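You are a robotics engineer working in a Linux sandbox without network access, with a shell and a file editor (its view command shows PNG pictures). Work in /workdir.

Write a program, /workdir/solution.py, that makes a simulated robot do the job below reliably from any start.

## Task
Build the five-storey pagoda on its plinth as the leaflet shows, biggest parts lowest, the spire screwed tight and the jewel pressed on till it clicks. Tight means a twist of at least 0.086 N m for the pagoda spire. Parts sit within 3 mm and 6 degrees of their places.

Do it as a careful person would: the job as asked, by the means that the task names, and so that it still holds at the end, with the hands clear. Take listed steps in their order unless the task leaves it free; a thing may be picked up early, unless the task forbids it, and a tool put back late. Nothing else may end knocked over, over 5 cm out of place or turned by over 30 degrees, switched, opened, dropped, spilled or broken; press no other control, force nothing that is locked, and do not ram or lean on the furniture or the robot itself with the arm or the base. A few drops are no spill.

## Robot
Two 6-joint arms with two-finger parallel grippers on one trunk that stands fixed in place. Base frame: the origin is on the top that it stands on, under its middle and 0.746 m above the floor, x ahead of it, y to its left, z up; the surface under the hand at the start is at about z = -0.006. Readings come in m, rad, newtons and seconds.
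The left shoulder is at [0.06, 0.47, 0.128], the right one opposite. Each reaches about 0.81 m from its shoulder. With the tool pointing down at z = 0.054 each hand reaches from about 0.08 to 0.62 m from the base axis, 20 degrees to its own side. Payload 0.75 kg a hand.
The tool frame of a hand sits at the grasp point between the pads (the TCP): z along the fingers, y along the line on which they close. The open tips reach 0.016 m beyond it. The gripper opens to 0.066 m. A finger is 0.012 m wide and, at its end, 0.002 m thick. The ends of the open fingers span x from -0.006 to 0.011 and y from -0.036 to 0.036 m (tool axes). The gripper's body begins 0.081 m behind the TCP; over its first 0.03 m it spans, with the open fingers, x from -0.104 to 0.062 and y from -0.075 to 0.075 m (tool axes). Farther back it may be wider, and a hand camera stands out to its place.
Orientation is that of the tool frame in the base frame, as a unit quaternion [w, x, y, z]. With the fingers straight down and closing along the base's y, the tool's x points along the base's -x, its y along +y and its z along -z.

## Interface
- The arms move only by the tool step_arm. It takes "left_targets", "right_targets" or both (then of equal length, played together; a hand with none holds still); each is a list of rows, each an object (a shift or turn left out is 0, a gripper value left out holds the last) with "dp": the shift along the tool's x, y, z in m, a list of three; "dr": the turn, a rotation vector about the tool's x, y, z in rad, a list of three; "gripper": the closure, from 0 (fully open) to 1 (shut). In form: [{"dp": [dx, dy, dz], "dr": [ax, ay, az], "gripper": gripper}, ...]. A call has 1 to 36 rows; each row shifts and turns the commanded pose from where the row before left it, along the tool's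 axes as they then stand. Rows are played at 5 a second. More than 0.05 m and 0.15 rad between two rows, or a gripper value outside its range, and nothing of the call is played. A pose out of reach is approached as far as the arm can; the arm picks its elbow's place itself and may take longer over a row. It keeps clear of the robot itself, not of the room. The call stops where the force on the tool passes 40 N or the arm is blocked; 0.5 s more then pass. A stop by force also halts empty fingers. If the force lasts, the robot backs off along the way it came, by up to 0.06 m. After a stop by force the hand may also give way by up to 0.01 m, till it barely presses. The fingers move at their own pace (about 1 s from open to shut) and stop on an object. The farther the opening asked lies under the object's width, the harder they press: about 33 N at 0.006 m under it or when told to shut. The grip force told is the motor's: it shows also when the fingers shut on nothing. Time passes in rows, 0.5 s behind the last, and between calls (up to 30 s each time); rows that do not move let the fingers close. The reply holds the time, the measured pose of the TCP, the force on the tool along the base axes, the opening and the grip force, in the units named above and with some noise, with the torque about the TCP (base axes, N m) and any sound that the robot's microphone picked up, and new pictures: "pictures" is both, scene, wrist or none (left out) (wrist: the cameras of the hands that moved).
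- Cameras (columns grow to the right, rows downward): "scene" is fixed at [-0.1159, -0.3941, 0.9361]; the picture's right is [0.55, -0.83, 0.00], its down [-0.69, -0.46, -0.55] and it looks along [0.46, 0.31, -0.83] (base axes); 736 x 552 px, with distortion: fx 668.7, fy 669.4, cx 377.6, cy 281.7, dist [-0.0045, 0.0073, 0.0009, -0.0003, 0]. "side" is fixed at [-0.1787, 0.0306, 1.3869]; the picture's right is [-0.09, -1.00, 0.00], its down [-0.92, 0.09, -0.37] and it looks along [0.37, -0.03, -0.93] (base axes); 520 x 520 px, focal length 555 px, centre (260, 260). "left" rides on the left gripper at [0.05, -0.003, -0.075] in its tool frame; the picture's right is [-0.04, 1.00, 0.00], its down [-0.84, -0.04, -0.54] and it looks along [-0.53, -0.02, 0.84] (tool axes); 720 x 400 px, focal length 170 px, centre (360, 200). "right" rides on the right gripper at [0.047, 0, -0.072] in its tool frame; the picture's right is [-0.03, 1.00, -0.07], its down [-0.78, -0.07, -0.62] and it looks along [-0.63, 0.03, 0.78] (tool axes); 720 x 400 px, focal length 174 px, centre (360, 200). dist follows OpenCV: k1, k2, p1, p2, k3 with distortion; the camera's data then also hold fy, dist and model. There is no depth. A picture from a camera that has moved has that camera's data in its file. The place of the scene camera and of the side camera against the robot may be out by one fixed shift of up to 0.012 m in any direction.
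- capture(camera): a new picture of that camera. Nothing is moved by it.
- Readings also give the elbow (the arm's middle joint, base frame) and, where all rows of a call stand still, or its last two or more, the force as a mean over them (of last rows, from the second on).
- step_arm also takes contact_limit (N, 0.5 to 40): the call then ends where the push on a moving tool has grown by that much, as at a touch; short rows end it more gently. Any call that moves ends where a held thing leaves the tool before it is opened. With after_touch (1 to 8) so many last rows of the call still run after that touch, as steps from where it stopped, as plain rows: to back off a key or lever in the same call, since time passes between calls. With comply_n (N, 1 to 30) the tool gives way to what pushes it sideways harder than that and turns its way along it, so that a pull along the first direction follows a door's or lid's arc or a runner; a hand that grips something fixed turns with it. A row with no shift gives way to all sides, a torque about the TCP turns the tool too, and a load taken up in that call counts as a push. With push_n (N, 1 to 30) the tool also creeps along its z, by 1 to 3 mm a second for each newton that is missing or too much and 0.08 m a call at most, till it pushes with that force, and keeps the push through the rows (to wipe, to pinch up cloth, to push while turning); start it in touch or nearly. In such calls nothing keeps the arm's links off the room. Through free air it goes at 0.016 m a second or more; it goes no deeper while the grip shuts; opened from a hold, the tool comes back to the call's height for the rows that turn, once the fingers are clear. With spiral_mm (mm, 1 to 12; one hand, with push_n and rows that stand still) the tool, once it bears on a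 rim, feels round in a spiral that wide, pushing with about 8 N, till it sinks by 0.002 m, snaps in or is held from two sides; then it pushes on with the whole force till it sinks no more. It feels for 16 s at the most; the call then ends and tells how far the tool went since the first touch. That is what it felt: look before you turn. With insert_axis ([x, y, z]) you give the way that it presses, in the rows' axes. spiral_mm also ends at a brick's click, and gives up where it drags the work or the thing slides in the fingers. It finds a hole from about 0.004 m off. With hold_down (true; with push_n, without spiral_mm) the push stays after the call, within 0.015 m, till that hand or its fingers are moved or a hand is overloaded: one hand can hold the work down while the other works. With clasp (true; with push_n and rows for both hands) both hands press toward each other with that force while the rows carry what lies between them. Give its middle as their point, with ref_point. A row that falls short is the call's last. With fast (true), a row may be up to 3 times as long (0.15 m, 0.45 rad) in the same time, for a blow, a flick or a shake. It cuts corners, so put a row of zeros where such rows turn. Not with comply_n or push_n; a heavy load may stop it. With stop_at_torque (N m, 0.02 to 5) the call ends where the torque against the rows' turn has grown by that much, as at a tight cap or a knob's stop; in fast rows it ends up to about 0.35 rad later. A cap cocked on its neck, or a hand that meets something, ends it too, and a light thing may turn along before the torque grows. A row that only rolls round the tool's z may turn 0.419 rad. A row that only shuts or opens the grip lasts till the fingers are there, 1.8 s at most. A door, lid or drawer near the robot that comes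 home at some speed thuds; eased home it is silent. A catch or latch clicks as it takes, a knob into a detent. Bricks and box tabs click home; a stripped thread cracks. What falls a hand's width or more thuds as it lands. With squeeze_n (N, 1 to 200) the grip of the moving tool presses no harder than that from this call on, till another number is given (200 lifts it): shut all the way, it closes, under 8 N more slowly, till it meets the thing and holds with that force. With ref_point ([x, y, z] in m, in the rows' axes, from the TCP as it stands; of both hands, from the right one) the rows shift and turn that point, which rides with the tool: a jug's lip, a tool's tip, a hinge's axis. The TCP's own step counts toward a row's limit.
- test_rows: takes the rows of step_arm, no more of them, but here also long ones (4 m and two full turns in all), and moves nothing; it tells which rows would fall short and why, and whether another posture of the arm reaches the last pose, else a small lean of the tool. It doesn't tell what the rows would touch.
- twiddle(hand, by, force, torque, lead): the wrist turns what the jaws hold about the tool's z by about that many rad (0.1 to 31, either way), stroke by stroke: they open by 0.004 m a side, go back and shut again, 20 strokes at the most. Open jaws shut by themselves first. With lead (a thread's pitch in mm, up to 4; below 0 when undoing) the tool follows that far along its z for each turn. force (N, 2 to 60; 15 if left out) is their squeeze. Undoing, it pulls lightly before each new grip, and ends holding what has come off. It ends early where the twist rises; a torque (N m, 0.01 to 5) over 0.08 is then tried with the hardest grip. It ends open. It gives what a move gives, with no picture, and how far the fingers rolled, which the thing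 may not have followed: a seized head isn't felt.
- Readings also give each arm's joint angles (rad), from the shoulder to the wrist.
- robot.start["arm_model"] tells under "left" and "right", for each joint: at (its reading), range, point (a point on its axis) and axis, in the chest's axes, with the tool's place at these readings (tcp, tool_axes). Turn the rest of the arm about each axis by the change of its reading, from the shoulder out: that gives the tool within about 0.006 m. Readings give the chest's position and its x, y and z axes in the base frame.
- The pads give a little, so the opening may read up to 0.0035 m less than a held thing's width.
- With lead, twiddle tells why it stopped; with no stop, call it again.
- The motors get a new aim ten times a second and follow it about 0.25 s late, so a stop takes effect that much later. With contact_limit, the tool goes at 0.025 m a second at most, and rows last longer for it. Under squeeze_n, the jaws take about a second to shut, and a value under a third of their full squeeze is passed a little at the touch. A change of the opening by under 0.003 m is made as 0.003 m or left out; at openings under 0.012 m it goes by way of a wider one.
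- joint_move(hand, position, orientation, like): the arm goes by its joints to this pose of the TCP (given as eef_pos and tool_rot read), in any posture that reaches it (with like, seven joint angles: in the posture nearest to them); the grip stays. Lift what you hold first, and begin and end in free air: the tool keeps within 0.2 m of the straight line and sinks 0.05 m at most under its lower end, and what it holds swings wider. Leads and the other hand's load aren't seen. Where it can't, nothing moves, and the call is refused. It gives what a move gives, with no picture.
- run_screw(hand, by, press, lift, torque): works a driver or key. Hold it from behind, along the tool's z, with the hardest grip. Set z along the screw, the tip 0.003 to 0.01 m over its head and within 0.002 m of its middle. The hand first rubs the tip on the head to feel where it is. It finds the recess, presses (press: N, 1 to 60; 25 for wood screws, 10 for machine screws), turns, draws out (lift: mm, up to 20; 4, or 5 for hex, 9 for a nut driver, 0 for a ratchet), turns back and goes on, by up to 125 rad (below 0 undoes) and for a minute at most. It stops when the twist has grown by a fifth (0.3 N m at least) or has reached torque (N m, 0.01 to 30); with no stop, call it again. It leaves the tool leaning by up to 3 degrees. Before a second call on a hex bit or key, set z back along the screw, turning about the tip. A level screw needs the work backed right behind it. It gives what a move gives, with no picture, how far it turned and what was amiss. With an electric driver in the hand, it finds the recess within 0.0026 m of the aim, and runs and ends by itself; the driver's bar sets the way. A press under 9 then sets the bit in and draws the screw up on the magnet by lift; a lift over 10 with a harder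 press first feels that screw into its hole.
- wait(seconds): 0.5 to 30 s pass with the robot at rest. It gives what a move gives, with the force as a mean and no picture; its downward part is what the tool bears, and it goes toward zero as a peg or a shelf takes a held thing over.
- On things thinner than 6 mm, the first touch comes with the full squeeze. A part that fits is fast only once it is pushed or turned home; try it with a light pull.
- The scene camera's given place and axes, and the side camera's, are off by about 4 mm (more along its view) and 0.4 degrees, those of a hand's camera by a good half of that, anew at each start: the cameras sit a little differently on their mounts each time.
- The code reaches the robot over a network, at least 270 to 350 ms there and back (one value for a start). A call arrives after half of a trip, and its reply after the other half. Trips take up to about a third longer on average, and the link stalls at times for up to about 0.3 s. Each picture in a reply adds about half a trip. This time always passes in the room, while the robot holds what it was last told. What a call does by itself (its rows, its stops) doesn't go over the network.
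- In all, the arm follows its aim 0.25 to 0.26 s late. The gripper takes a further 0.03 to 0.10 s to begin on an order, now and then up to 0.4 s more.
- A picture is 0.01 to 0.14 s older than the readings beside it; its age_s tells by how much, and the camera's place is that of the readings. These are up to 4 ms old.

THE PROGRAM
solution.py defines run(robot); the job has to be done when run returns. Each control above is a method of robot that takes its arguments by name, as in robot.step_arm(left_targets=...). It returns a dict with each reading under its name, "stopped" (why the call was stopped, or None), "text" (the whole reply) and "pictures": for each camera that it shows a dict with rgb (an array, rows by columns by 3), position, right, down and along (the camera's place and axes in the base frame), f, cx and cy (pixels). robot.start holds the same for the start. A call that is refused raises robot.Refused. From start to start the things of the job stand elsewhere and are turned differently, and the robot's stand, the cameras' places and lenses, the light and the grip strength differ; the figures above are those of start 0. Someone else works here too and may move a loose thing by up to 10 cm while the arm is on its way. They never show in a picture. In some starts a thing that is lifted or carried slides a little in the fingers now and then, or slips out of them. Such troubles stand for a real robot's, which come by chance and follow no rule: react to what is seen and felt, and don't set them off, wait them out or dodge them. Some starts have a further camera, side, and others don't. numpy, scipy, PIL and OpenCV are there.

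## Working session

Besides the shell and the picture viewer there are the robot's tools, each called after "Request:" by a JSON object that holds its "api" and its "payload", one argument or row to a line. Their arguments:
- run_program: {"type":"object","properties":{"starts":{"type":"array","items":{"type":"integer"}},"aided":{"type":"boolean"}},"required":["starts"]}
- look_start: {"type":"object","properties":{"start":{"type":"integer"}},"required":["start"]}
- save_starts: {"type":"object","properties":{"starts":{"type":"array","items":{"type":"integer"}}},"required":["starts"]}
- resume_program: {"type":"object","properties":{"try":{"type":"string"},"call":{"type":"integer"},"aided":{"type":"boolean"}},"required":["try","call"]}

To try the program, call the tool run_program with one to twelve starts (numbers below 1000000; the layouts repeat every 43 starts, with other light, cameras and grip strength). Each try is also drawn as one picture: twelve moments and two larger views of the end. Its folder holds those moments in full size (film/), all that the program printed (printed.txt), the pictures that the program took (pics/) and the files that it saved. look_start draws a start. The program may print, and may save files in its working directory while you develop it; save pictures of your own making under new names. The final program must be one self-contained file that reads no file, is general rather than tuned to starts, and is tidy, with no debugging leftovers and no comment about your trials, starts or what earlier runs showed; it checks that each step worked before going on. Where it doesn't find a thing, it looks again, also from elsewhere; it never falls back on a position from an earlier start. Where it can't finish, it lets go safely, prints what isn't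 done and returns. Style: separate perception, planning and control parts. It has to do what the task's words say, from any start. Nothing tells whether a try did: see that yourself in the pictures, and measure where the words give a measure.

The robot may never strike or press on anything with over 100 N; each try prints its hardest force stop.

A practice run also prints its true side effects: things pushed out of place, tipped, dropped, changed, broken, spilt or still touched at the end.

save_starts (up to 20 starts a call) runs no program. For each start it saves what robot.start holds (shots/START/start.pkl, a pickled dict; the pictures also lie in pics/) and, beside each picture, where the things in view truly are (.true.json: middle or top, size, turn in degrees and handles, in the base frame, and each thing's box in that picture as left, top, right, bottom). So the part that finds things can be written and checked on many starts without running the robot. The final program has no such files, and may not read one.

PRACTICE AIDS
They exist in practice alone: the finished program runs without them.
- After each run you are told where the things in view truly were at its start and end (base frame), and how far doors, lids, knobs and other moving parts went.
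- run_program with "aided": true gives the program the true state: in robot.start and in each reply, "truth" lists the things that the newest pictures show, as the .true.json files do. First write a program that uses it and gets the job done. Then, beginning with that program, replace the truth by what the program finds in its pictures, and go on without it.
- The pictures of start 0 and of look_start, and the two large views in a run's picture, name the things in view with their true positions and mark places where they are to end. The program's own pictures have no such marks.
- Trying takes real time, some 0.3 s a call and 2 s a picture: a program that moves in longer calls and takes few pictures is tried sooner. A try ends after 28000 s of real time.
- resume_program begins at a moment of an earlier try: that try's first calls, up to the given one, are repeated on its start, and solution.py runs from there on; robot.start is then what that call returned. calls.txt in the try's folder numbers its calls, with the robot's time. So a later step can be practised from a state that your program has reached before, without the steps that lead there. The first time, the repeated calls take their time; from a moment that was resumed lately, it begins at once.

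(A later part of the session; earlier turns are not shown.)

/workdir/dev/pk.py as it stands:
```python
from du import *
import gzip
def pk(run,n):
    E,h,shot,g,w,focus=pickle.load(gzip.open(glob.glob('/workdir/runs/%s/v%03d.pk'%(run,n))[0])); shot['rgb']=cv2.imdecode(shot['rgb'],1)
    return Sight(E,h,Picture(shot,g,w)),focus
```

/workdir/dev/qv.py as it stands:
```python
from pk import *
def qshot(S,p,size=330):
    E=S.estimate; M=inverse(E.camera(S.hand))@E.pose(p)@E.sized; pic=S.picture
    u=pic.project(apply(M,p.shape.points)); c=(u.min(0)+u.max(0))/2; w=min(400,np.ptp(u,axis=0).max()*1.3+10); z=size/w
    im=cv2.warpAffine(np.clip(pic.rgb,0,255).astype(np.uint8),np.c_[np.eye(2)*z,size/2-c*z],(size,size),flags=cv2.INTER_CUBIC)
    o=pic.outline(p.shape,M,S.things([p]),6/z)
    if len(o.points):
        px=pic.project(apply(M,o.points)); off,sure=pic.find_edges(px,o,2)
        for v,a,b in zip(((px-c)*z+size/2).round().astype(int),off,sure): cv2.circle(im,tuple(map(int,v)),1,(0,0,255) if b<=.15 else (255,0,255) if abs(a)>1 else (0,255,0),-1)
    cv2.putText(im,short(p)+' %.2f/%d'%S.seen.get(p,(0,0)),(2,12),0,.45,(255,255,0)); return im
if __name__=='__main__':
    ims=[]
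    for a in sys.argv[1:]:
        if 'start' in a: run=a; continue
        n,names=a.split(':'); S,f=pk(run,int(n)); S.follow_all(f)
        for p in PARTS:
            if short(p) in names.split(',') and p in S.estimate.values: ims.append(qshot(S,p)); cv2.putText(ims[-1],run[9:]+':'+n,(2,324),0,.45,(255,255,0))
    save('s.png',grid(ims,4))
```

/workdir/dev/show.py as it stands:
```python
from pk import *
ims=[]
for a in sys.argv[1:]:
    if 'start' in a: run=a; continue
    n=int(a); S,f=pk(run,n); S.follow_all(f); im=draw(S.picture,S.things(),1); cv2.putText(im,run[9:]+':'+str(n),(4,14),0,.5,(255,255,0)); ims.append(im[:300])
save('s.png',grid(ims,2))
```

Request:
{"api": "run_program", "payload": {
  "starts": [391,315,350,349,353,388,352,379,399,329,370,384],
  "aided": true
}}

```text
start 391: the program ran to its end; ended at 2064 s after 852 calls; force stops 0; side effects: none; picture: runs/046_start391/film.png
truly, at the start (base frame, m): pagoda plinth middle [0.315, -0.093, 0.012], turned -99.0 degrees; biggest pagoda storey middle [0.184, -0.357, 0.031], turned -11.0 degrees; biggest pagoda roof middle [0.37, 0.269, 0.014], turned 152.0 degrees; big pagoda storey middle [0.451, -0.362, 0.029], turned 85.0 degrees; big pagoda roof middle [0.418, 0.092, 0.014], turned 94.0 degrees; medium pagoda storey middle [0.375, -0.337, 0.029], turned -66.0 degrees; medium pagoda roof middle [0.287, 0.09, 0.014], turned 90.0 degrees; small pagoda storey middle [0.297, -0.214, 0.029], turned -30.0 degrees; small pagoda roof middle [0.148, 0.237, 0.006], turned -163.0 degrees; smallest pagoda storey middle [0.205, -0.266, 0.03], turned -165.0 degrees; smallest pagoda roof middle [0.397, -0.239, 0.014], turned -93.0 degrees; pagoda spire middle [0.36, -0.453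, 0.013], turned -11.0 degrees; spire jewel middle [0.202, -0.449, 0.011], turned 151.0 degrees; storey board middle [0.329, -0.326, 0.005], turned -94.0 degrees; roof board middle [0.35, 0.17, 0.001], turned -88.0 degrees
truly, at the end (base frame, m): pagoda plinth middle [0.315, -0.093, 0.012], turned -99.0 degrees; biggest pagoda storey middle [0.315, -0.093, 0.046], turned 169.0 degrees; biggest pagoda roof middle [0.315, -0.092, 0.056], turned 169.0 degrees; big pagoda storey middle [0.315, -0.093, 0.09], turned 170.0 degrees; big pagoda roof middle [0.316, -0.093, 0.096], turned 170.0 degrees; medium pagoda storey middle [0.315, -0.093, 0.13], turned -8.0 degrees; medium pagoda roof middle [0.315, -0.093, 0.136], turned 82.0 degrees; small pagoda storey middle [0.315, -0.093, 0.17], turned -99.0 degrees; small pagoda roof middle [0.315, -0.093, 0.176], turned -100.0 degrees; smallest pagoda storey middle [0.315, -0.093, 0.212], turned -9.0 degrees; smallest pagoda roof middle [0.315, -0.093, 0.216], turned -100.0 degrees; pagoda spire middle [0.315, -0.093, 0.261], turned -70.0 degrees; spire jewel middle [0.315, -0.093, 0.298], turned 6.0 degrees; storey board middle [0.329, -0.326, 0.005], turned -94.0 degrees; roof board middle [0.35, 0.17, 0.001], turned -88.0 degrees
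51  the biggest storey on: the biggest storey slipped out of the fingers.
233 rying to put the big roof on: the big roof slipped out of the fingers.
404 o put the smallest storey on: the smallest storey is not where it was.
472 ying to put the smallest storey on: the smallest storey was not found.
527 ut the smallest roof on: the smallest roof slipped out of the fingers.
766 Trying to put the jewel on: the jewel slipped out of the fingers.
852 The pagoda is built.
852 calls 39 min cpu 109 s 267 MB

start 315: the program ran to its end; ended at 1344 s after 579 calls; force stops 0; side effects: none; picture: runs/046_start315/film.png
truly, at the start (base frame, m): pagoda plinth middle [0.287, 0.112, 0.014], turned -74.0 degrees; biggest pagoda storey middle [0.181, -0.176, 0.031], turned 12.0 degrees; biggest pagoda roof middle [0.409, 0.409, 0.017], turned 3.0 degrees; big pagoda storey middle [0.263, -0.293, 0.031], turned 64.0 degrees; big pagoda roof middle [0.273, 0.292, 0.017], turned -10.0 degrees; medium pagoda storey middle [0.245, -0.089, 0.031], turned 0.0 degrees; medium pagoda roof middle [0.277, 0.418, 0.017], turned 174.0 degrees; small pagoda storey middle [0.325, -0.089, 0.031], turned 127.0 degrees; small pagoda roof middle [0.392, 0.281, 0.017], turned 175.0 degrees; smallest pagoda storey middle [0.259, -0.183, 0.032], turned 79.0 degrees; smallest pagoda roof middle [0.41, -0.094, 0.016], turned 82.0 degrees; pagoda spire middle [0.412, -0.284, 0.015], turned 105.0 degrees; spire jewel middle [0.152, -0.271, 0.006], turned -52.0 degrees; storey board middle [0.334, -0.162, 0.007], turned -90.0 degrees; pagoda leaflet middle [0.584, 0.062, 0.132], turned -93.0 degrees; roof board middle [0.34, 0.358, 0.004], turned -95.0 degrees
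truly, at the end (base frame, m): pagoda plinth middle [0.287, 0.112, 0.014], turned -74.0 degrees; biggest pagoda storey middle [0.287, 0.112, 0.047], turned 105.0 degrees; biggest pagoda roof middle [0.287, 0.112, 0.057], turned -75.0 degrees; big pagoda storey middle [0.287, 0.112, 0.09], turned -165.0 degrees; big pagoda roof middle [0.287, 0.112, 0.096], turned -74.0 degrees; medium pagoda storey middle [0.287, 0.112, 0.129], turned 16.0 degrees; medium pagoda roof middle [0.287, 0.112, 0.135], turned 104.0 degrees; small pagoda storey middle [0.287, 0.113, 0.168], turned 106.0 degrees; small pagoda roof middle [0.287, 0.112, 0.175], turned 106.0 degrees; smallest pagoda storey middle [0.287, 0.113, 0.209], turned -164.0 degrees; smallest pagoda roof middle [0.287, 0.113, 0.214], turned -165.0 degrees; pagoda spire middle [0.287, 0.113, 0.257], turned 142.0 degrees; spire jewel middle [0.287, 0.113, 0.294], turned 176.0 degrees; roof board middle [0.34, 0.358, 0.004], turned -95.0 degrees; storey board middle [0.334, -0.162, 0.007], turned -90.0 degrees
579 The pagoda is built.
579 calls 30 min cpu 64 s 257 MB

start 350: the program ran to its end; ended at 1316 s after 544 calls; force stops 0; side effects: none; picture: runs/046_start350/film.png
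truly, at the start (base frame, m): pagoda plinth middle [0.345, -0.055, 0.009], turned -87.0 degrees; biggest pagoda storey middle [0.251, -0.309, 0.029], turned -11.0 degrees; biggest pagoda roof middle [0.327, 0.297, 0.011], turned -52.0 degrees; big pagoda storey middle [0.478, -0.328, 0.026], turned 5.0 degrees; big pagoda roof middle [0.246, 0.118, 0.011], turned 95.0 degrees; medium pagoda storey middle [0.298, -0.214, 0.026], turned 85.0 degrees; medium pagoda roof middle [0.386, 0.098, 0.011], turned 101.0 degrees; small pagoda storey middle [0.356, -0.273, 0.026], turned -83.0 degrees; small pagoda roof middle [0.161, 0.244, 0.009], turned 14.0 degrees; smallest pagoda storey middle [0.328, -0.329, 0.027], turned 99.0 degrees; smallest pagoda roof middle [0.434, -0.243, 0.011], turned -5.0 degrees; pagoda spire middle [0.334, -0.426, 0.01], turned 127.0 degrees; spire jewel middle [0.271, -0.433, 0.011], turned 89.0 degrees; storey board middle [0.368, -0.314, 0.002], turned -88.0 degrees; roof board middle [0.312, 0.194, -0.002], turned -92.0 degrees
truly, at the end (base frame, m): pagoda plinth middle [0.345, -0.055, 0.009], turned -87.0 degrees; biggest pagoda storey middle [0.345, -0.055, 0.043], turned 2.0 degrees; biggest pagoda roof middle [0.345, -0.055, 0.053], turned -88.0 degrees; big pagoda storey middle [0.345, -0.055, 0.086], turned 2.0 degrees; big pagoda roof middle [0.345, -0.055, 0.092], turned 94.0 degrees; medium pagoda storey middle [0.345, -0.055, 0.125], turned -176.0 degrees; medium pagoda roof middle [0.344, -0.055, 0.132], turned 93.0 degrees; small pagoda storey middle [0.345, -0.055, 0.165], turned -84.0 degrees; small pagoda roof middle [0.345, -0.055, 0.171], turned 96.0 degrees; smallest pagoda storey middle [0.344, -0.055, 0.206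], turned -174.0 degrees; smallest pagoda roof middle [0.345, -0.055, 0.211], turned 95.0 degrees; pagoda spire middle [0.344, -0.055, 0.255], turned 94.0 degrees; spire jewel middle [0.344, -0.055, 0.292], turned -135.0 degrees; storey board middle [0.368, -0.314, 0.002], turned -88.0 degrees; roof board middle [0.312, 0.194, -0.002], turned -92.0 degrees
544 The pagoda is built.
544 calls 32 min cpu 82 s 256 MB

start 349: the program ran to its end; ended at 2723 s after 1060 calls; force stops 0; side effects: none; picture: runs/046_start349/film.png
truly, at the start (base frame, m): pagoda plinth middle [0.281, -0.029, 0.013], turned -118.0 degrees; biggest pagoda storey middle [0.166, -0.261, 0.034], turned 46.0 degrees; biggest pagoda roof middle [0.481, 0.274, 0.016], turned -156.0 degrees; big pagoda storey middle [0.395, -0.319, 0.03], turned -153.0 degrees; big pagoda roof middle [0.278, 0.167, 0.016], turned -14.0 degrees; medium pagoda storey middle [0.149, -0.177, 0.023], turned 81.0 degrees; medium pagoda roof middle [0.401, 0.111, 0.016], turned -106.0 degrees; small pagoda storey middle [0.22, -0.342, 0.03], turned 89.0 degrees; small pagoda roof middle [0.245, 0.322, 0.014], turned -88.0 degrees; smallest pagoda storey middle [0.299, -0.309, 0.032], turned -94.0 degrees; smallest pagoda roof middle [0.251, -0.197, 0.016], turned -101.0 degrees; pagoda spire middle [0.426, -0.411, 0.007], turned 169.0 degrees; spire jewel middle [0.107, -0.36, 0.005], turned -126.0 degrees; storey board middle [0.284, -0.274, 0.006], turned -107.0 degrees; roof board middle [0.368, 0.217, 0.002], turned -109.0 degrees; pagoda leaflet middle [0.595, -0.106, 0.131], turned -103.0 degrees
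truly, at the end (base frame, m): pagoda plinth middle [0.281, -0.029, 0.013], turned -118.0 degrees; biggest pagoda storey middle [0.281, -0.029, 0.048], turned 60.0 degrees; biggest pagoda roof middle [0.281, -0.029, 0.058], turned -120.0 degrees; big pagoda storey middle [0.281, -0.029, 0.092], turned -121.0 degrees; big pagoda roof middle [0.281, -0.029, 0.098], turned -29.0 degrees; medium pagoda storey middle [0.281, -0.029, 0.132], turned 61.0 degrees; medium pagoda roof middle [0.281, -0.029, 0.139], turned -120.0 degrees; small pagoda storey middle [0.281, -0.029, 0.173], turned 151.0 degrees; small pagoda roof middle [0.281, -0.029, 0.179], turned 60.0 degrees; smallest pagoda storey middle [0.281, -0.029, 0.215], turned -29.0 degrees; smallest pagoda roof middle [0.28, -0.029, 0.219], turned -30.0 degrees; pagoda spire middle [0.281, -0.029, 0.264], turned -9.0 degrees; spire jewel middle [0.103, -0.361, 0.005], turned -122.0 degrees; storey board middle [0.284, -0.274, 0.006], turned -107.0 degrees; roof board middle [0.368, 0.217, 0.002], turned -109.0 degrees
610 Trying to put the jewel on: the jewel slipped out of the fingers.
646 Trying to put the jewel on: the jewel is not where it was.
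819 Trying to put the jewel on: the jewel was not found.
859 Trying to put the jewel on: the jewel is not where it was.
896 Trying to put the jewel on: the jewel is not where it was.
936 Trying to put the jewel on: the jewel is not where it was.
975 Trying to put the jewel on: the jewel is not where it was.
1025 Trying to put the jewel on: the jewel is not where it was.
1057 Trying to put the jewel on: the jewel is not where it was.
1060  put the jewel on; press the jewel till it clicks; inspect the pagoda.
1060 calls 45 min cpu 228 s 252 MB

start 353: the program ran to its end; ended at 1562 s after 652 calls; force stops 0; side effects: none; picture: runs/046_start353/film.png
truly, at the start (base frame, m): pagoda plinth middle [0.339, -0.007, 0.009], turned -85.0 degrees; biggest pagoda storey middle [0.299, -0.265, 0.03], turned 154.0 degrees; biggest pagoda roof middle [0.366, 0.326, 0.012], turned -87.0 degrees; big pagoda storey middle [0.512, -0.292, 0.026], turned 107.0 degrees; big pagoda roof middle [0.253, 0.136, 0.012], turned -168.0 degrees; medium pagoda storey middle [0.258, -0.161, 0.026], turned -10.0 degrees; medium pagoda roof middle [0.146, 0.276, 0.01], turned -16.0 degrees; small pagoda storey middle [0.371, -0.159, 0.026], turned 145.0 degrees; small pagoda roof middle [0.384, 0.18, 0.012], turned 112.0 degrees; smallest pagoda storey middle [0.414, -0.306, 0.028], turned 14.0 degrees; smallest pagoda roof middle [0.459, -0.153, 0.012], turned 27.0 degrees; pagoda spire middle [0.362, -0.37, 0.01], turned 70.0 degrees; spire jewel middle [0.274, -0.403, 0.001], turned -111.0 degrees; pagoda leaflet middle [0.618, 0.052, 0.127], turned -78.0 degrees; roof board middle [0.306, 0.235, -0.002], turned -78.0 degrees; storey board middle [0.401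, -0.233, 0.002], turned -76.0 degrees
truly, at the end (base frame, m): pagoda plinth middle [0.339, -0.007, 0.009], turned -85.0 degrees; biggest pagoda storey middle [0.339, -0.007, 0.043], turned -176.0 degrees; biggest pagoda roof middle [0.339, -0.007, 0.053], turned 94.0 degrees; big pagoda storey middle [0.34, -0.007, 0.087], turned -85.0 degrees; big pagoda roof middle [0.34, -0.007, 0.093], turned -177.0 degrees; medium pagoda storey middle [0.34, -0.007, 0.126], turned 6.0 degrees; medium pagoda roof middle [0.34, -0.007, 0.132], turned 97.0 degrees; small pagoda storey middle [0.339, -0.007, 0.166], turned -175.0 degrees; small pagoda roof middle [0.339, -0.007, 0.172], turned 4.0 degrees; smallest pagoda storey middle [0.34, -0.007, 0.207], turned 5.0 degrees; smallest pagoda roof middle [0.34, -0.007, 0.212], turned 5.0 degrees; pagoda spire middle [0.34, -0.007, 0.256], turned -90.0 degrees; spire jewel middle [0.34, -0.007, 0.293], turned -159.0 degrees; roof board middle [0.306, 0.235, -0.002], turned -78.0 degrees; storey board middle [0.401, -0.233, 0.002], turned -76.0 degrees
69 ying to put the biggest roof on: the biggest roof is not where it was.
652 The pagoda is built.
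652 calls 36 min cpu 79 s 250 MB

start 388: the program ran to its end; ended at 1680 s after 718 calls; force stops 0; side effects: none; picture: runs/046_start388/film.png
truly, at the start (base frame, m): pagoda plinth middle [0.317, 0.02, 0.012], turned 87.0 degrees; biggest pagoda storey middle [0.223, -0.207, 0.032], turned -62.0 degrees; biggest pagoda roof middle [0.399, 0.385, 0.015], turned -51.0 degrees; big pagoda storey middle [0.453, -0.253, 0.029], turned 26.0 degrees; big pagoda roof middle [0.276, 0.2, 0.015], turned 92.0 degrees; medium pagoda storey middle [0.258, -0.126, 0.029], turned -87.0 degrees; medium pagoda roof middle [0.411, 0.199, 0.015], turned 166.0 degrees; small pagoda storey middle [0.342, -0.294, 0.029], turned 42.0 degrees; small pagoda roof middle [0.183, 0.353, 0.013], turned 30.0 degrees; smallest pagoda storey middle [0.289, -0.316, 0.03], turned 75.0 degrees; smallest pagoda roof middle [0.391, -0.147, 0.014], turned 20.0 degrees; pagoda spire middle [0.355, -0.365, 0.006], turned -77.0 degrees; spire jewel middle [0.219, -0.37, 0.004], turned 94.0 degrees; pagoda leaflet middle [0.599, 0.015, 0.13], turned -90.0 degrees; storey board middle [0.334, -0.208, 0.005], turned -91.0 degrees; roof board middle [0.341, 0.283, 0.002], turned -91.0 degrees
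truly, at the end (base frame, m): pagoda plinth middle [0.317, 0.02, 0.012], turned 87.0 degrees; biggest pagoda storey middle [0.317, 0.02, 0.046], turned -4.0 degrees; biggest pagoda roof middle [0.317, 0.02, 0.055], turned -95.0 degrees; big pagoda storey middle [0.317, 0.02, 0.088], turned 86.0 degrees; big pagoda roof middle [0.317, 0.02, 0.094], turned -93.0 degrees; medium pagoda storey middle [0.317, 0.02, 0.127], turned -93.0 degrees; medium pagoda roof middle [0.317, 0.021, 0.133], turned 86.0 degrees; small pagoda storey middle [0.317, 0.021, 0.166], turned 87.0 degrees; small pagoda roof middle [0.316, 0.021, 0.172], turned -93.0 degrees; smallest pagoda storey middle [0.316, 0.021, 0.207], turned 177.0 degrees; smallest pagoda roof middle [0.317, 0.02, 0.211], turned -3.0 degrees; pagoda spire middle [0.316, 0.021, 0.255], turned 130.0 degrees; spire jewel middle [0.316, 0.021, 0.291], turned 118.0 degrees; roof board middle [0.341, 0.283, 0.002], turned -91.0 degrees; storey board middle [0.334, -0.208, 0.005], turned -91.0 degrees
143 Trying to put the big roof on: the big roof is not where it was.
309 g to put the small roof on: the small roof slipped out of the fingers.
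513 Trying to put the spire on: the spire didn't go on.
543 Trying to put the spire on: the spire slipped out of the fingers.
718 The pagoda is built.
718 calls 34 min cpu 91 s 253 MB

start 352: the program ran to its end; ended at 1500 s after 674 calls; force stops 0; side effects: none; picture: runs/046_start352/film.png
truly, at the start (base frame, m): pagoda plinth middle [0.232, 0.07, 0.011], turned -48.0 degrees; biggest pagoda storey middle [0.17, -0.197, 0.028], turned -4.0 degrees; biggest pagoda roof middle [0.282, 0.241, 0.013], turned 94.0 degrees; big pagoda storey middle [0.424, -0.19, 0.028], turned 63.0 degrees; big pagoda roof middle [0.416, 0.383, 0.013], turned -1.0 degrees; medium pagoda storey middle [0.199, -0.106, 0.028], turned 177.0 degrees; medium pagoda roof middle [0.421, 0.199, 0.013], turned -3.0 degrees; small pagoda storey middle [0.304, -0.098, 0.028], turned -136.0 degrees; small pagoda roof middle [0.238, 0.4, 0.013], turned -131.0 degrees; smallest pagoda storey middle [0.308, -0.237, 0.029], turned -107.0 degrees; smallest pagoda roof middle [0.404, -0.099, 0.013], turned 99.0 degrees; pagoda spire middle [0.299, -0.307, 0.012], turned 1.0 degrees; spire jewel middle [0.2, -0.325, 0.002], turned -71.0 degrees; storey board middle [0.32, -0.177, 0.004], turned -90.0 degrees; pagoda leaflet middle [0.603, 0.031, 0.129], turned -97.0 degrees; roof board middle [0.362, 0.306, 0.0], turned -96.0 degrees
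truly, at the end (base frame, m): pagoda plinth middle [0.232, 0.07, 0.011], turned -48.0 degrees; biggest pagoda storey middle [0.232, 0.07, 0.044], turned -49.0 degrees; biggest pagoda roof middle [0.232, 0.071, 0.054], turned 131.0 degrees; big pagoda storey middle [0.232, 0.071, 0.088], turned 41.0 degrees; big pagoda roof middle [0.232, 0.071, 0.094], turned -48.0 degrees; medium pagoda storey middle [0.232, 0.071, 0.127], turned -138.0 degrees; medium pagoda roof middle [0.232, 0.071, 0.133], turned -49.0 degrees; small pagoda storey middle [0.232, 0.071, 0.166], turned -138.0 degrees; small pagoda roof middle [0.232, 0.071, 0.173], turned -139.0 degrees; smallest pagoda storey middle [0.232, 0.071, 0.207], turned -48.0 degrees; smallest pagoda roof middle [0.232, 0.072, 0.212], turned 132.0 degrees; pagoda spire middle [0.232, 0.071, 0.256], turned 46.0 degrees; spire jewel middle [0.232, 0.071, 0.293], turned -33.0 degrees; roof board middle [0.362, 0.306, 0.0], turned -96.0 degrees; storey board middle [0.32, -0.177, 0.004], turned -90.0 degrees
674 The pagoda is built.
674 calls 30 min cpu 80 s 252 MB

start 379: the program ran to its end; ended at 1567 s after 626 calls; force stops 0; side effects: none; picture: runs/046_start379/film.png
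truly, at the start (base frame, m): pagoda plinth middle [0.271, 0.092, 0.011], turned 81.0 degrees; biggest pagoda storey middle [0.217, -0.13, 0.032], turned 157.0 degrees; biggest pagoda roof middle [0.45, 0.406, 0.013], turned -137.0 degrees; big pagoda storey middle [0.281, -0.262, 0.028], turned -70.0 degrees; big pagoda roof middle [0.438, 0.21, 0.013], turned 169.0 degrees; medium pagoda storey middle [0.445, -0.227, 0.028], turned -13.0 degrees; medium pagoda roof middle [0.288, 0.247, 0.013], turned 41.0 degrees; small pagoda storey middle [0.356, -0.188, 0.028], turned -22.0 degrees; small pagoda roof middle [0.211, 0.4, 0.01], turned -100.0 degrees; smallest pagoda storey middle [0.348, -0.249, 0.029], turned 0.0 degrees; smallest pagoda roof middle [0.317, -0.07, 0.013], turned 75.0 degrees; pagoda spire middle [0.428, -0.295, 0.012], turned 31.0 degrees; spire jewel middle [0.179, -0.3, 0.003], turned 91.0 degrees; storey board middle [0.344, -0.164, 0.004], turned -89.0 degrees; pagoda leaflet middle [0.622, 0.035, 0.128], turned -94.0 degrees; roof board middle [0.373, 0.321, 0.0], turned -99.0 degrees
truly, at the end (base frame, m): pagoda plinth middle [0.271, 0.092, 0.011], turned 81.0 degrees; biggest pagoda storey middle [0.271, 0.092, 0.045], turned 170.0 degrees; biggest pagoda roof middle [0.271, 0.092, 0.055], turned 169.0 degrees; big pagoda storey middle [0.271, 0.092, 0.089], turned -10.0 degrees; big pagoda roof middle [0.271, 0.092, 0.096], turned 81.0 degrees; medium pagoda storey middle [0.271, 0.092, 0.13], turned -9.0 degrees; medium pagoda roof middle [0.271, 0.092, 0.136], turned -10.0 degrees; small pagoda storey middle [0.271, 0.092, 0.17], turned 81.0 degrees; small pagoda roof middle [0.271, 0.093, 0.176], turned 170.0 degrees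; smallest pagoda storey middle [0.27, 0.092, 0.212], turned -9.0 degrees; smallest pagoda roof middle [0.271, 0.093, 0.217], turned -9.0 degrees; pagoda spire middle [0.27, 0.092, 0.261], turned -137.0 degrees; spire jewel middle [0.27, 0.092, 0.299], turned -70.0 degrees; roof board middle [0.373, 0.321, 0.0], turned -99.0 degrees; storey board middle [0.344, -0.164, 0.004], turned -89.0 degrees
175 ng to put the medium storey on: the medium storey is not where it was.
626 The pagoda is built.
626 calls 34 min cpu 71 s 252 MB

start 399: the program ran to its end; ended at 1411 s after 599 calls; force stops 0; side effects: none; picture: runs/046_start399/film.png
truly, at the start (base frame, m): pagoda plinth middle [0.315, -0.015, 0.006], turned 16.0 degrees; biggest pagoda storey middle [0.275, -0.329, 0.028], turned 79.0 degrees; biggest pagoda roof middle [0.408, 0.367, 0.009], turned 56.0 degrees; big pagoda storey middle [0.468, -0.356, 0.024], turned 69.0 degrees; big pagoda roof middle [0.301, 0.146, 0.009], turned 96.0 degrees; medium pagoda storey middle [0.269, -0.207, 0.024], turned 150.0 degrees; medium pagoda roof middle [0.437, 0.117, 0.009], turned 2.0 degrees; small pagoda storey middle [0.345, -0.203, 0.024], turned 36.0 degrees; small pagoda roof middle [0.202, 0.315, 0.007], turned -45.0 degrees; smallest pagoda storey middle [0.409, -0.232, 0.025], turned 51.0 degrees; smallest pagoda roof middle [0.46, -0.122, 0.009], turned -44.0 degrees; pagoda spire middle [0.516, -0.321, 0.007], turned -160.0 degrees; spire jewel middle [0.352, -0.373, 0.008], turned -119.0 degrees; storey board middle [0.395, -0.259, -0.001], turned -79.0 degrees; roof board middle [0.352, 0.246, -0.005], turned -85.0 degrees; pagoda leaflet middle [0.661, -0.106, 0.124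], turned -84.0 degrees
truly, at the end (base frame, m): pagoda plinth middle [0.315, -0.015, 0.006], turned 16.0 degrees; biggest pagoda storey middle [0.315, -0.015, 0.041], turned 15.0 degrees; biggest pagoda roof middle [0.315, -0.015, 0.051], turned 15.0 degrees; big pagoda storey middle [0.315, -0.015, 0.086], turned -164.0 degrees; big pagoda roof middle [0.315, -0.015, 0.093], turned 108.0 degrees; medium pagoda storey middle [0.315, -0.015, 0.127], turned -162.0 degrees; medium pagoda roof middle [0.315, -0.015, 0.133], turned 16.0 degrees; small pagoda storey middle [0.315, -0.015, 0.168], turned 107.0 degrees; small pagoda roof middle [0.315, -0.015, 0.174], turned 16.0 degrees; smallest pagoda storey middle [0.314, -0.014, 0.211], turned 107.0 degrees; smallest pagoda roof middle [0.315, -0.014, 0.215], turned 16.0 degrees; pagoda spire middle [0.314, -0.014, 0.261], turned 107.0 degrees; spire jewel middle [0.314, -0.014, 0.299], turned -163.0 degrees; storey board middle [0.395, -0.259, -0.001], turned -79.0 degrees; roof board middle [0.352, 0.246, -0.005], turned -85.0 degrees
599 The pagoda is built.
599 calls 30 min cpu 66 s 257 MB

start 329: the program ran to its end; ended at 1657 s after 665 calls; force stops 0; side effects: none; picture: runs/046_start329/film.png
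truly, at the start (base frame, m): pagoda plinth middle [0.26, -0.012, 0.011], turned -98.0 degrees; biggest pagoda storey middle [0.338, -0.166, 0.031], turned 25.0 degrees; biggest pagoda roof middle [0.427, 0.327, 0.014], turned -84.0 degrees; big pagoda storey middle [0.462, -0.265, 0.027], turned 77.0 degrees; big pagoda roof middle [0.301, 0.172, 0.014], turned 95.0 degrees; medium pagoda storey middle [0.359, -0.32, 0.027], turned 128.0 degrees; medium pagoda roof middle [0.44, 0.177, 0.014], turned 97.0 degrees; small pagoda storey middle [0.436, -0.346, 0.027], turned -111.0 degrees; small pagoda roof middle [0.155, 0.294, 0.006], turned -133.0 degrees; smallest pagoda storey middle [0.244, -0.205, 0.029], turned -149.0 degrees; smallest pagoda roof middle [0.431, -0.159, 0.013], turned 8.0 degrees; pagoda spire middle [0.391, -0.416, 0.004], turned -100.0 degrees; spire jewel middle [0.295, -0.423, 0.003], turned 84.0 degrees; storey board middle [0.362, -0.254, 0.004], turned -86.0 degrees; roof board middle [0.37, 0.24, 0.001], turned -86.0 degrees; pagoda leaflet middle [0.637, -0.025, 0.129], turned -88.0 degrees
truly, at the end (base frame, m): pagoda plinth middle [0.26, -0.011, 0.011], turned -98.0 degrees; biggest pagoda storey middle [0.26, -0.011, 0.044], turned -99.0 degrees; biggest pagoda roof middle [0.26, -0.012, 0.054], turned 171.0 degrees; big pagoda storey middle [0.26, -0.012, 0.087], turned 81.0 degrees; big pagoda roof middle [0.26, -0.011, 0.093], turned -9.0 degrees; medium pagoda storey middle [0.26, -0.011, 0.126], turned 171.0 degrees; medium pagoda roof middle [0.26, -0.011, 0.132], turned 170.0 degrees; small pagoda storey middle [0.261, -0.011, 0.165], turned -98.0 degrees; small pagoda roof middle [0.261, -0.011, 0.171], turned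 80.0 degrees; smallest pagoda storey middle [0.26, -0.011, 0.206], turned -98.0 degrees; smallest pagoda roof middle [0.26, -0.011, 0.21], turned 80.0 degrees; pagoda spire middle [0.26, -0.011, 0.254], turned -176.0 degrees; spire jewel middle [0.26, -0.011, 0.29], turned 36.0 degrees; storey board middle [0.363, -0.255, 0.004], turned -86.0 degrees; roof board middle [0.37, 0.24, 0.001], turned -86.0 degrees
45  to put the biggest storey on: the biggest storey is not where it was.
586 Trying to put the jewel on: the tower is not where it was.
665 The pagoda is built.
665 calls 35 min cpu 77 s 251 MB

start 370: the program ran to its end; ended at 1894 s after 766 calls; force stops 0; side effects: none; picture: runs/046_start370/film.png
truly, at the start (base frame, m): pagoda plinth middle [0.362, 0.039, 0.012], turned -107.0 degrees; biggest pagoda storey middle [0.259, -0.268, 0.033], turned 81.0 degrees; biggest pagoda roof middle [0.462, 0.346, 0.015], turned 70.0 degrees; big pagoda storey middle [0.436, -0.238, 0.029], turned -135.0 degrees; big pagoda roof middle [0.448, 0.204, 0.015], turned 79.0 degrees; medium pagoda storey middle [0.293, -0.095, 0.029], turned -92.0 degrees; medium pagoda roof middle [0.301, 0.232, 0.015], turned -89.0 degrees; small pagoda storey middle [0.235, -0.165, 0.029], turned 87.0 degrees; small pagoda roof middle [0.282, 0.389, 0.015], turned -139.0 degrees; smallest pagoda storey middle [0.323, -0.211, 0.03], turned 6.0 degrees; smallest pagoda roof middle [0.383, -0.114, 0.014], turned 88.0 degrees; pagoda spire middle [0.382, -0.39, 0.006], turned -23.0 degrees; spire jewel middle [0.132, -0.337, 0.004], turned 3.0 degrees; storey board middle [0.323, -0.205, 0.005], turned -93.0 degrees; pagoda leaflet middle [0.624, -0.031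, 0.13], turned -99.0 degrees; roof board middle [0.381, 0.296, 0.001], turned -99.0 degrees
truly, at the end (base frame, m): pagoda plinth middle [0.362, 0.039, 0.012], turned -107.0 degrees; biggest pagoda storey middle [0.362, 0.039, 0.046], turned 73.0 degrees; biggest pagoda roof middle [0.362, 0.039, 0.056], turned 72.0 degrees; big pagoda storey middle [0.362, 0.04, 0.089], turned -107.0 degrees; big pagoda roof middle [0.362, 0.04, 0.095], turned -105.0 degrees; medium pagoda storey middle [0.362, 0.04, 0.129], turned -105.0 degrees; medium pagoda roof middle [0.362, 0.04, 0.135], turned -16.0 degrees; small pagoda storey middle [0.362, 0.04, 0.168], turned 165.0 degrees; small pagoda roof middle [0.362, 0.04, 0.174], turned 163.0 degrees; smallest pagoda storey middle [0.362, 0.041, 0.209], turned -15.0 degrees; smallest pagoda roof middle [0.362, 0.04, 0.214], turned 74.0 degrees; pagoda spire middle [0.362, 0.041, 0.258], turned -175.0 degrees; spire jewel middle [0.362, 0.041, 0.295], turned -137.0 degrees; roof board middle [0.381, 0.296, 0.001], turned -99.0 degrees; storey board middle [0.323, -0.205, 0.005], turned -93.0 degrees
142 rying to put the big roof on: the big roof slipped out of the fingers.
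766 The pagoda is built.
766 calls 51 min cpu 119 s 251 MB

start 384: the program ran to its end; ended at 1434 s after 560 calls; force stops 0; side effects: none; picture: runs/046_start384/film.png
truly, at the start (base frame, m): pagoda plinth middle [0.357, 0.037, 0.008], turned 117.0 degrees; biggest pagoda storey middle [0.177, -0.19, 0.03], turned -123.0 degrees; biggest pagoda roof middle [0.3, 0.235, 0.011], turned 89.0 degrees; big pagoda storey middle [0.205, -0.344, 0.024], turned -157.0 degrees; big pagoda roof middle [0.463, 0.358, 0.011], turned 5.0 degrees; medium pagoda storey middle [0.217, -0.056, 0.026], turned -123.0 degrees; medium pagoda roof middle [0.445, 0.212, 0.011], turned 3.0 degrees; small pagoda storey middle [0.301, -0.123, 0.026], turned 58.0 degrees; small pagoda roof middle [0.294, 0.371, 0.011], turned 96.0 degrees; smallest pagoda storey middle [0.342, -0.279, 0.028], turned -137.0 degrees; smallest pagoda roof middle [0.404, -0.114, 0.011], turned -117.0 degrees; pagoda spire middle [0.298, -0.322, 0.01], turned 96.0 degrees; spire jewel middle [0.136, -0.303, 0.008], turned -173.0 degrees; storey board middle [0.292, -0.2, 0.001], turned -103.0 degrees; pagoda leaflet middle [0.602, -0.004, 0.126], turned -99.0 degrees; roof board middle [0.394, 0.281, -0.003], turned -103.0 degrees
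truly, at the end (base frame, m): pagoda plinth middle [0.357, 0.037, 0.008], turned 117.0 degrees; biggest pagoda storey middle [0.357, 0.037, 0.044], turned -154.0 degrees; biggest pagoda roof middle [0.357, 0.037, 0.054], turned 26.0 degrees; big pagoda storey middle [0.357, 0.037, 0.089], turned -65.0 degrees; big pagoda roof middle [0.357, 0.037, 0.096], turned -64.0 degrees; medium pagoda storey middle [0.357, 0.037, 0.13], turned -154.0 degrees; medium pagoda roof middle [0.357, 0.038, 0.137], turned 25.0 degrees; small pagoda storey middle [0.357, 0.038, 0.172], turned -64.0 degrees; small pagoda roof middle [0.357, 0.038, 0.178], turned 26.0 degrees; smallest pagoda storey middle [0.357, 0.038, 0.214], turned -65.0 degrees; smallest pagoda roof middle [0.357, 0.038, 0.219], turned -155.0 degrees; pagoda spire middle [0.357, 0.038, 0.265], turned 85.0 degrees; spire jewel middle [0.357, 0.038, 0.304], turned -107.0 degrees; roof board middle [0.394, 0.281, -0.003], turned -103.0 degrees; storey board middle [0.292, -0.2, 0.001], turned -103.0 degrees
560 The pagoda is built.
560 calls 30 min cpu 67 s 253 MB
```

```bash
cd /workdir; grep scale runs/046_start349/say.txt | cut -c1-260; awk '$1>=560 && ($1<=670 || $1>=819)' runs/046_start349/say.txt | grep 'je\|pick\|PRINT\|held' | grep -v 'search\|STEP' | cut -c1-130 | head -60
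```

```text
35 scale 1.038 {'left': array([1.04, 1.1 , 1.17]), 'right': array([1.57, 1.55, 1.76])} {'left': np.float64(0.5706782341003418), 'right': np.float64(0.48959779739379883)} pl[3.2 1.4 3.6] 0/0; st0[2.7 2.  2.8] 1/0; ro0[4.5 0.6 4.2] 1/0; st1[2.8 0.5 1.4] 1/0; ro1
560 look r je:7/0 | je[1.4 2.1 3.5] 90/90
599 pick (np.float64(12.6), 'right', -105, 24, array([ 0.11, -0.24,  0.01]))
602 look r je:7/2 | je[0.9 2.7 3.8] 93/90
604 look r je:7/0 | je[0.9 2.8 3.8] 94/90
610 PRINT Trying to put the jewel on: the jewel slipped out of the fingers.
623 look r ro0:7/1 pl:9/1 ro1:7/0 ro2:9/0 st0:8/0 | je[1.8 6.  8.4] 95/90 UNSEEN
643 pick (np.float64(8.0), 'right', -120, 24, array([ 0.11, -0.24,  0.01]))
646 look r  | je[0.2 1.7 4. ] 94/90 UNSEEN
646 PRINT Trying to put the jewel on: the jewel is not where it was.
819 PRINT Trying to put the jewel on: the jewel was not found.
832 look r ro0:9/0 pl:9/2 ro1:8/0 st0:9/0 | je[1.7 5.9 9.4] 103/90 UNSEEN
834 look r ro0:9/0 pl:9/2 ro1:7/0 | je[1.7 5.9 9.4] 103/90 UNSEEN
856 pick (np.float64(6.6), 'right', -109, 31, array([ 0.19, -0.33,  0.02]))
859 look r  | je[1.7 5.9 9.4] 103/90 UNSEEN
859 PRINT Trying to put the jewel on: the jewel is not where it was.
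876 look r  | je[-0.3  3.2  0.8] 95/90 UNSEEN
878 look r  | je[-0.3  3.2  0.8] 95/90 UNSEEN
893 pick (np.float64(7.9), 'right', -120, 24, array([ 0.17, -0.3 ,  0.02]))
896 look r  | je[1.4 1.  4. ] 94/90 UNSEEN
896 PRINT Trying to put the jewel on: the jewel is not where it was.
914 look r  | je[-0.5  3.   0.6] 95/90 UNSEEN
916 look r  | je[-0.5  3.   0.6] 95/90 UNSEEN
933 pick (np.float64(8.2), 'right', -26, 24, array([ 0.17, -0.3 ,  0.02]))
936 look r  | je[1.3 0.8 4. ] 94/90 UNSEEN
936 PRINT Trying to put the jewel on: the jewel is not where it was.
948 look r ro0:7/0 pl:9/1 ro1:6/0 st0:8/0 | je[ 4.6  5.3 11.5] 102/90 UNSEEN
950 look r  | je[ 4.6  5.3 11.5] 102/90 UNSEEN
972 pick (np.float64(7.1), 'right', -101, 31, array([ 0.18, -0.33,  0.02]))
975 look r  | je[ 4.6  5.3 11.5] 102/90 UNSEEN
975 PRINT Trying to put the jewel on: the jewel is not where it was.
995 look r pl:9/1 je:6/2 | je[-0.1  1.7  1.3] 92/90
1022 pick (np.float64(9.3), 'right', 23, 24, array([ 0.11, -0.22,  0.01]))
1025 look r  | je[-0.4  2.1  3.7] 93/90 UNSEEN
1025 PRINT Trying to put the jewel on: the jewel is not where it was.
1040 look r pl:10/0 je:7/0 | je[-0.1  1.4  1.4] 83/90
1054 pick (np.float64(7.4), 'right', -21, 24, array([ 0.17, -0.3 ,  0.02]))
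1057 look r  | je[0.1 1.2 4.6] 83/90 UNSEEN
1057 PRINT Trying to put the jewel on: the jewel is not where it was.
1060 PRINT Not done: put the jewel on; press the jewel till it clicks; inspect the pagoda.
```

```bash
cd /workdir/dev && python3 qv.py 046_start349 602:je 646:je 834:je 878:je 896:je 936:je 1025:je 1057:je && cp ../view/s.png ../view/s1.png && python3 show.py 046_start349 646 834 1025 1057
```

```text
(no output)
```

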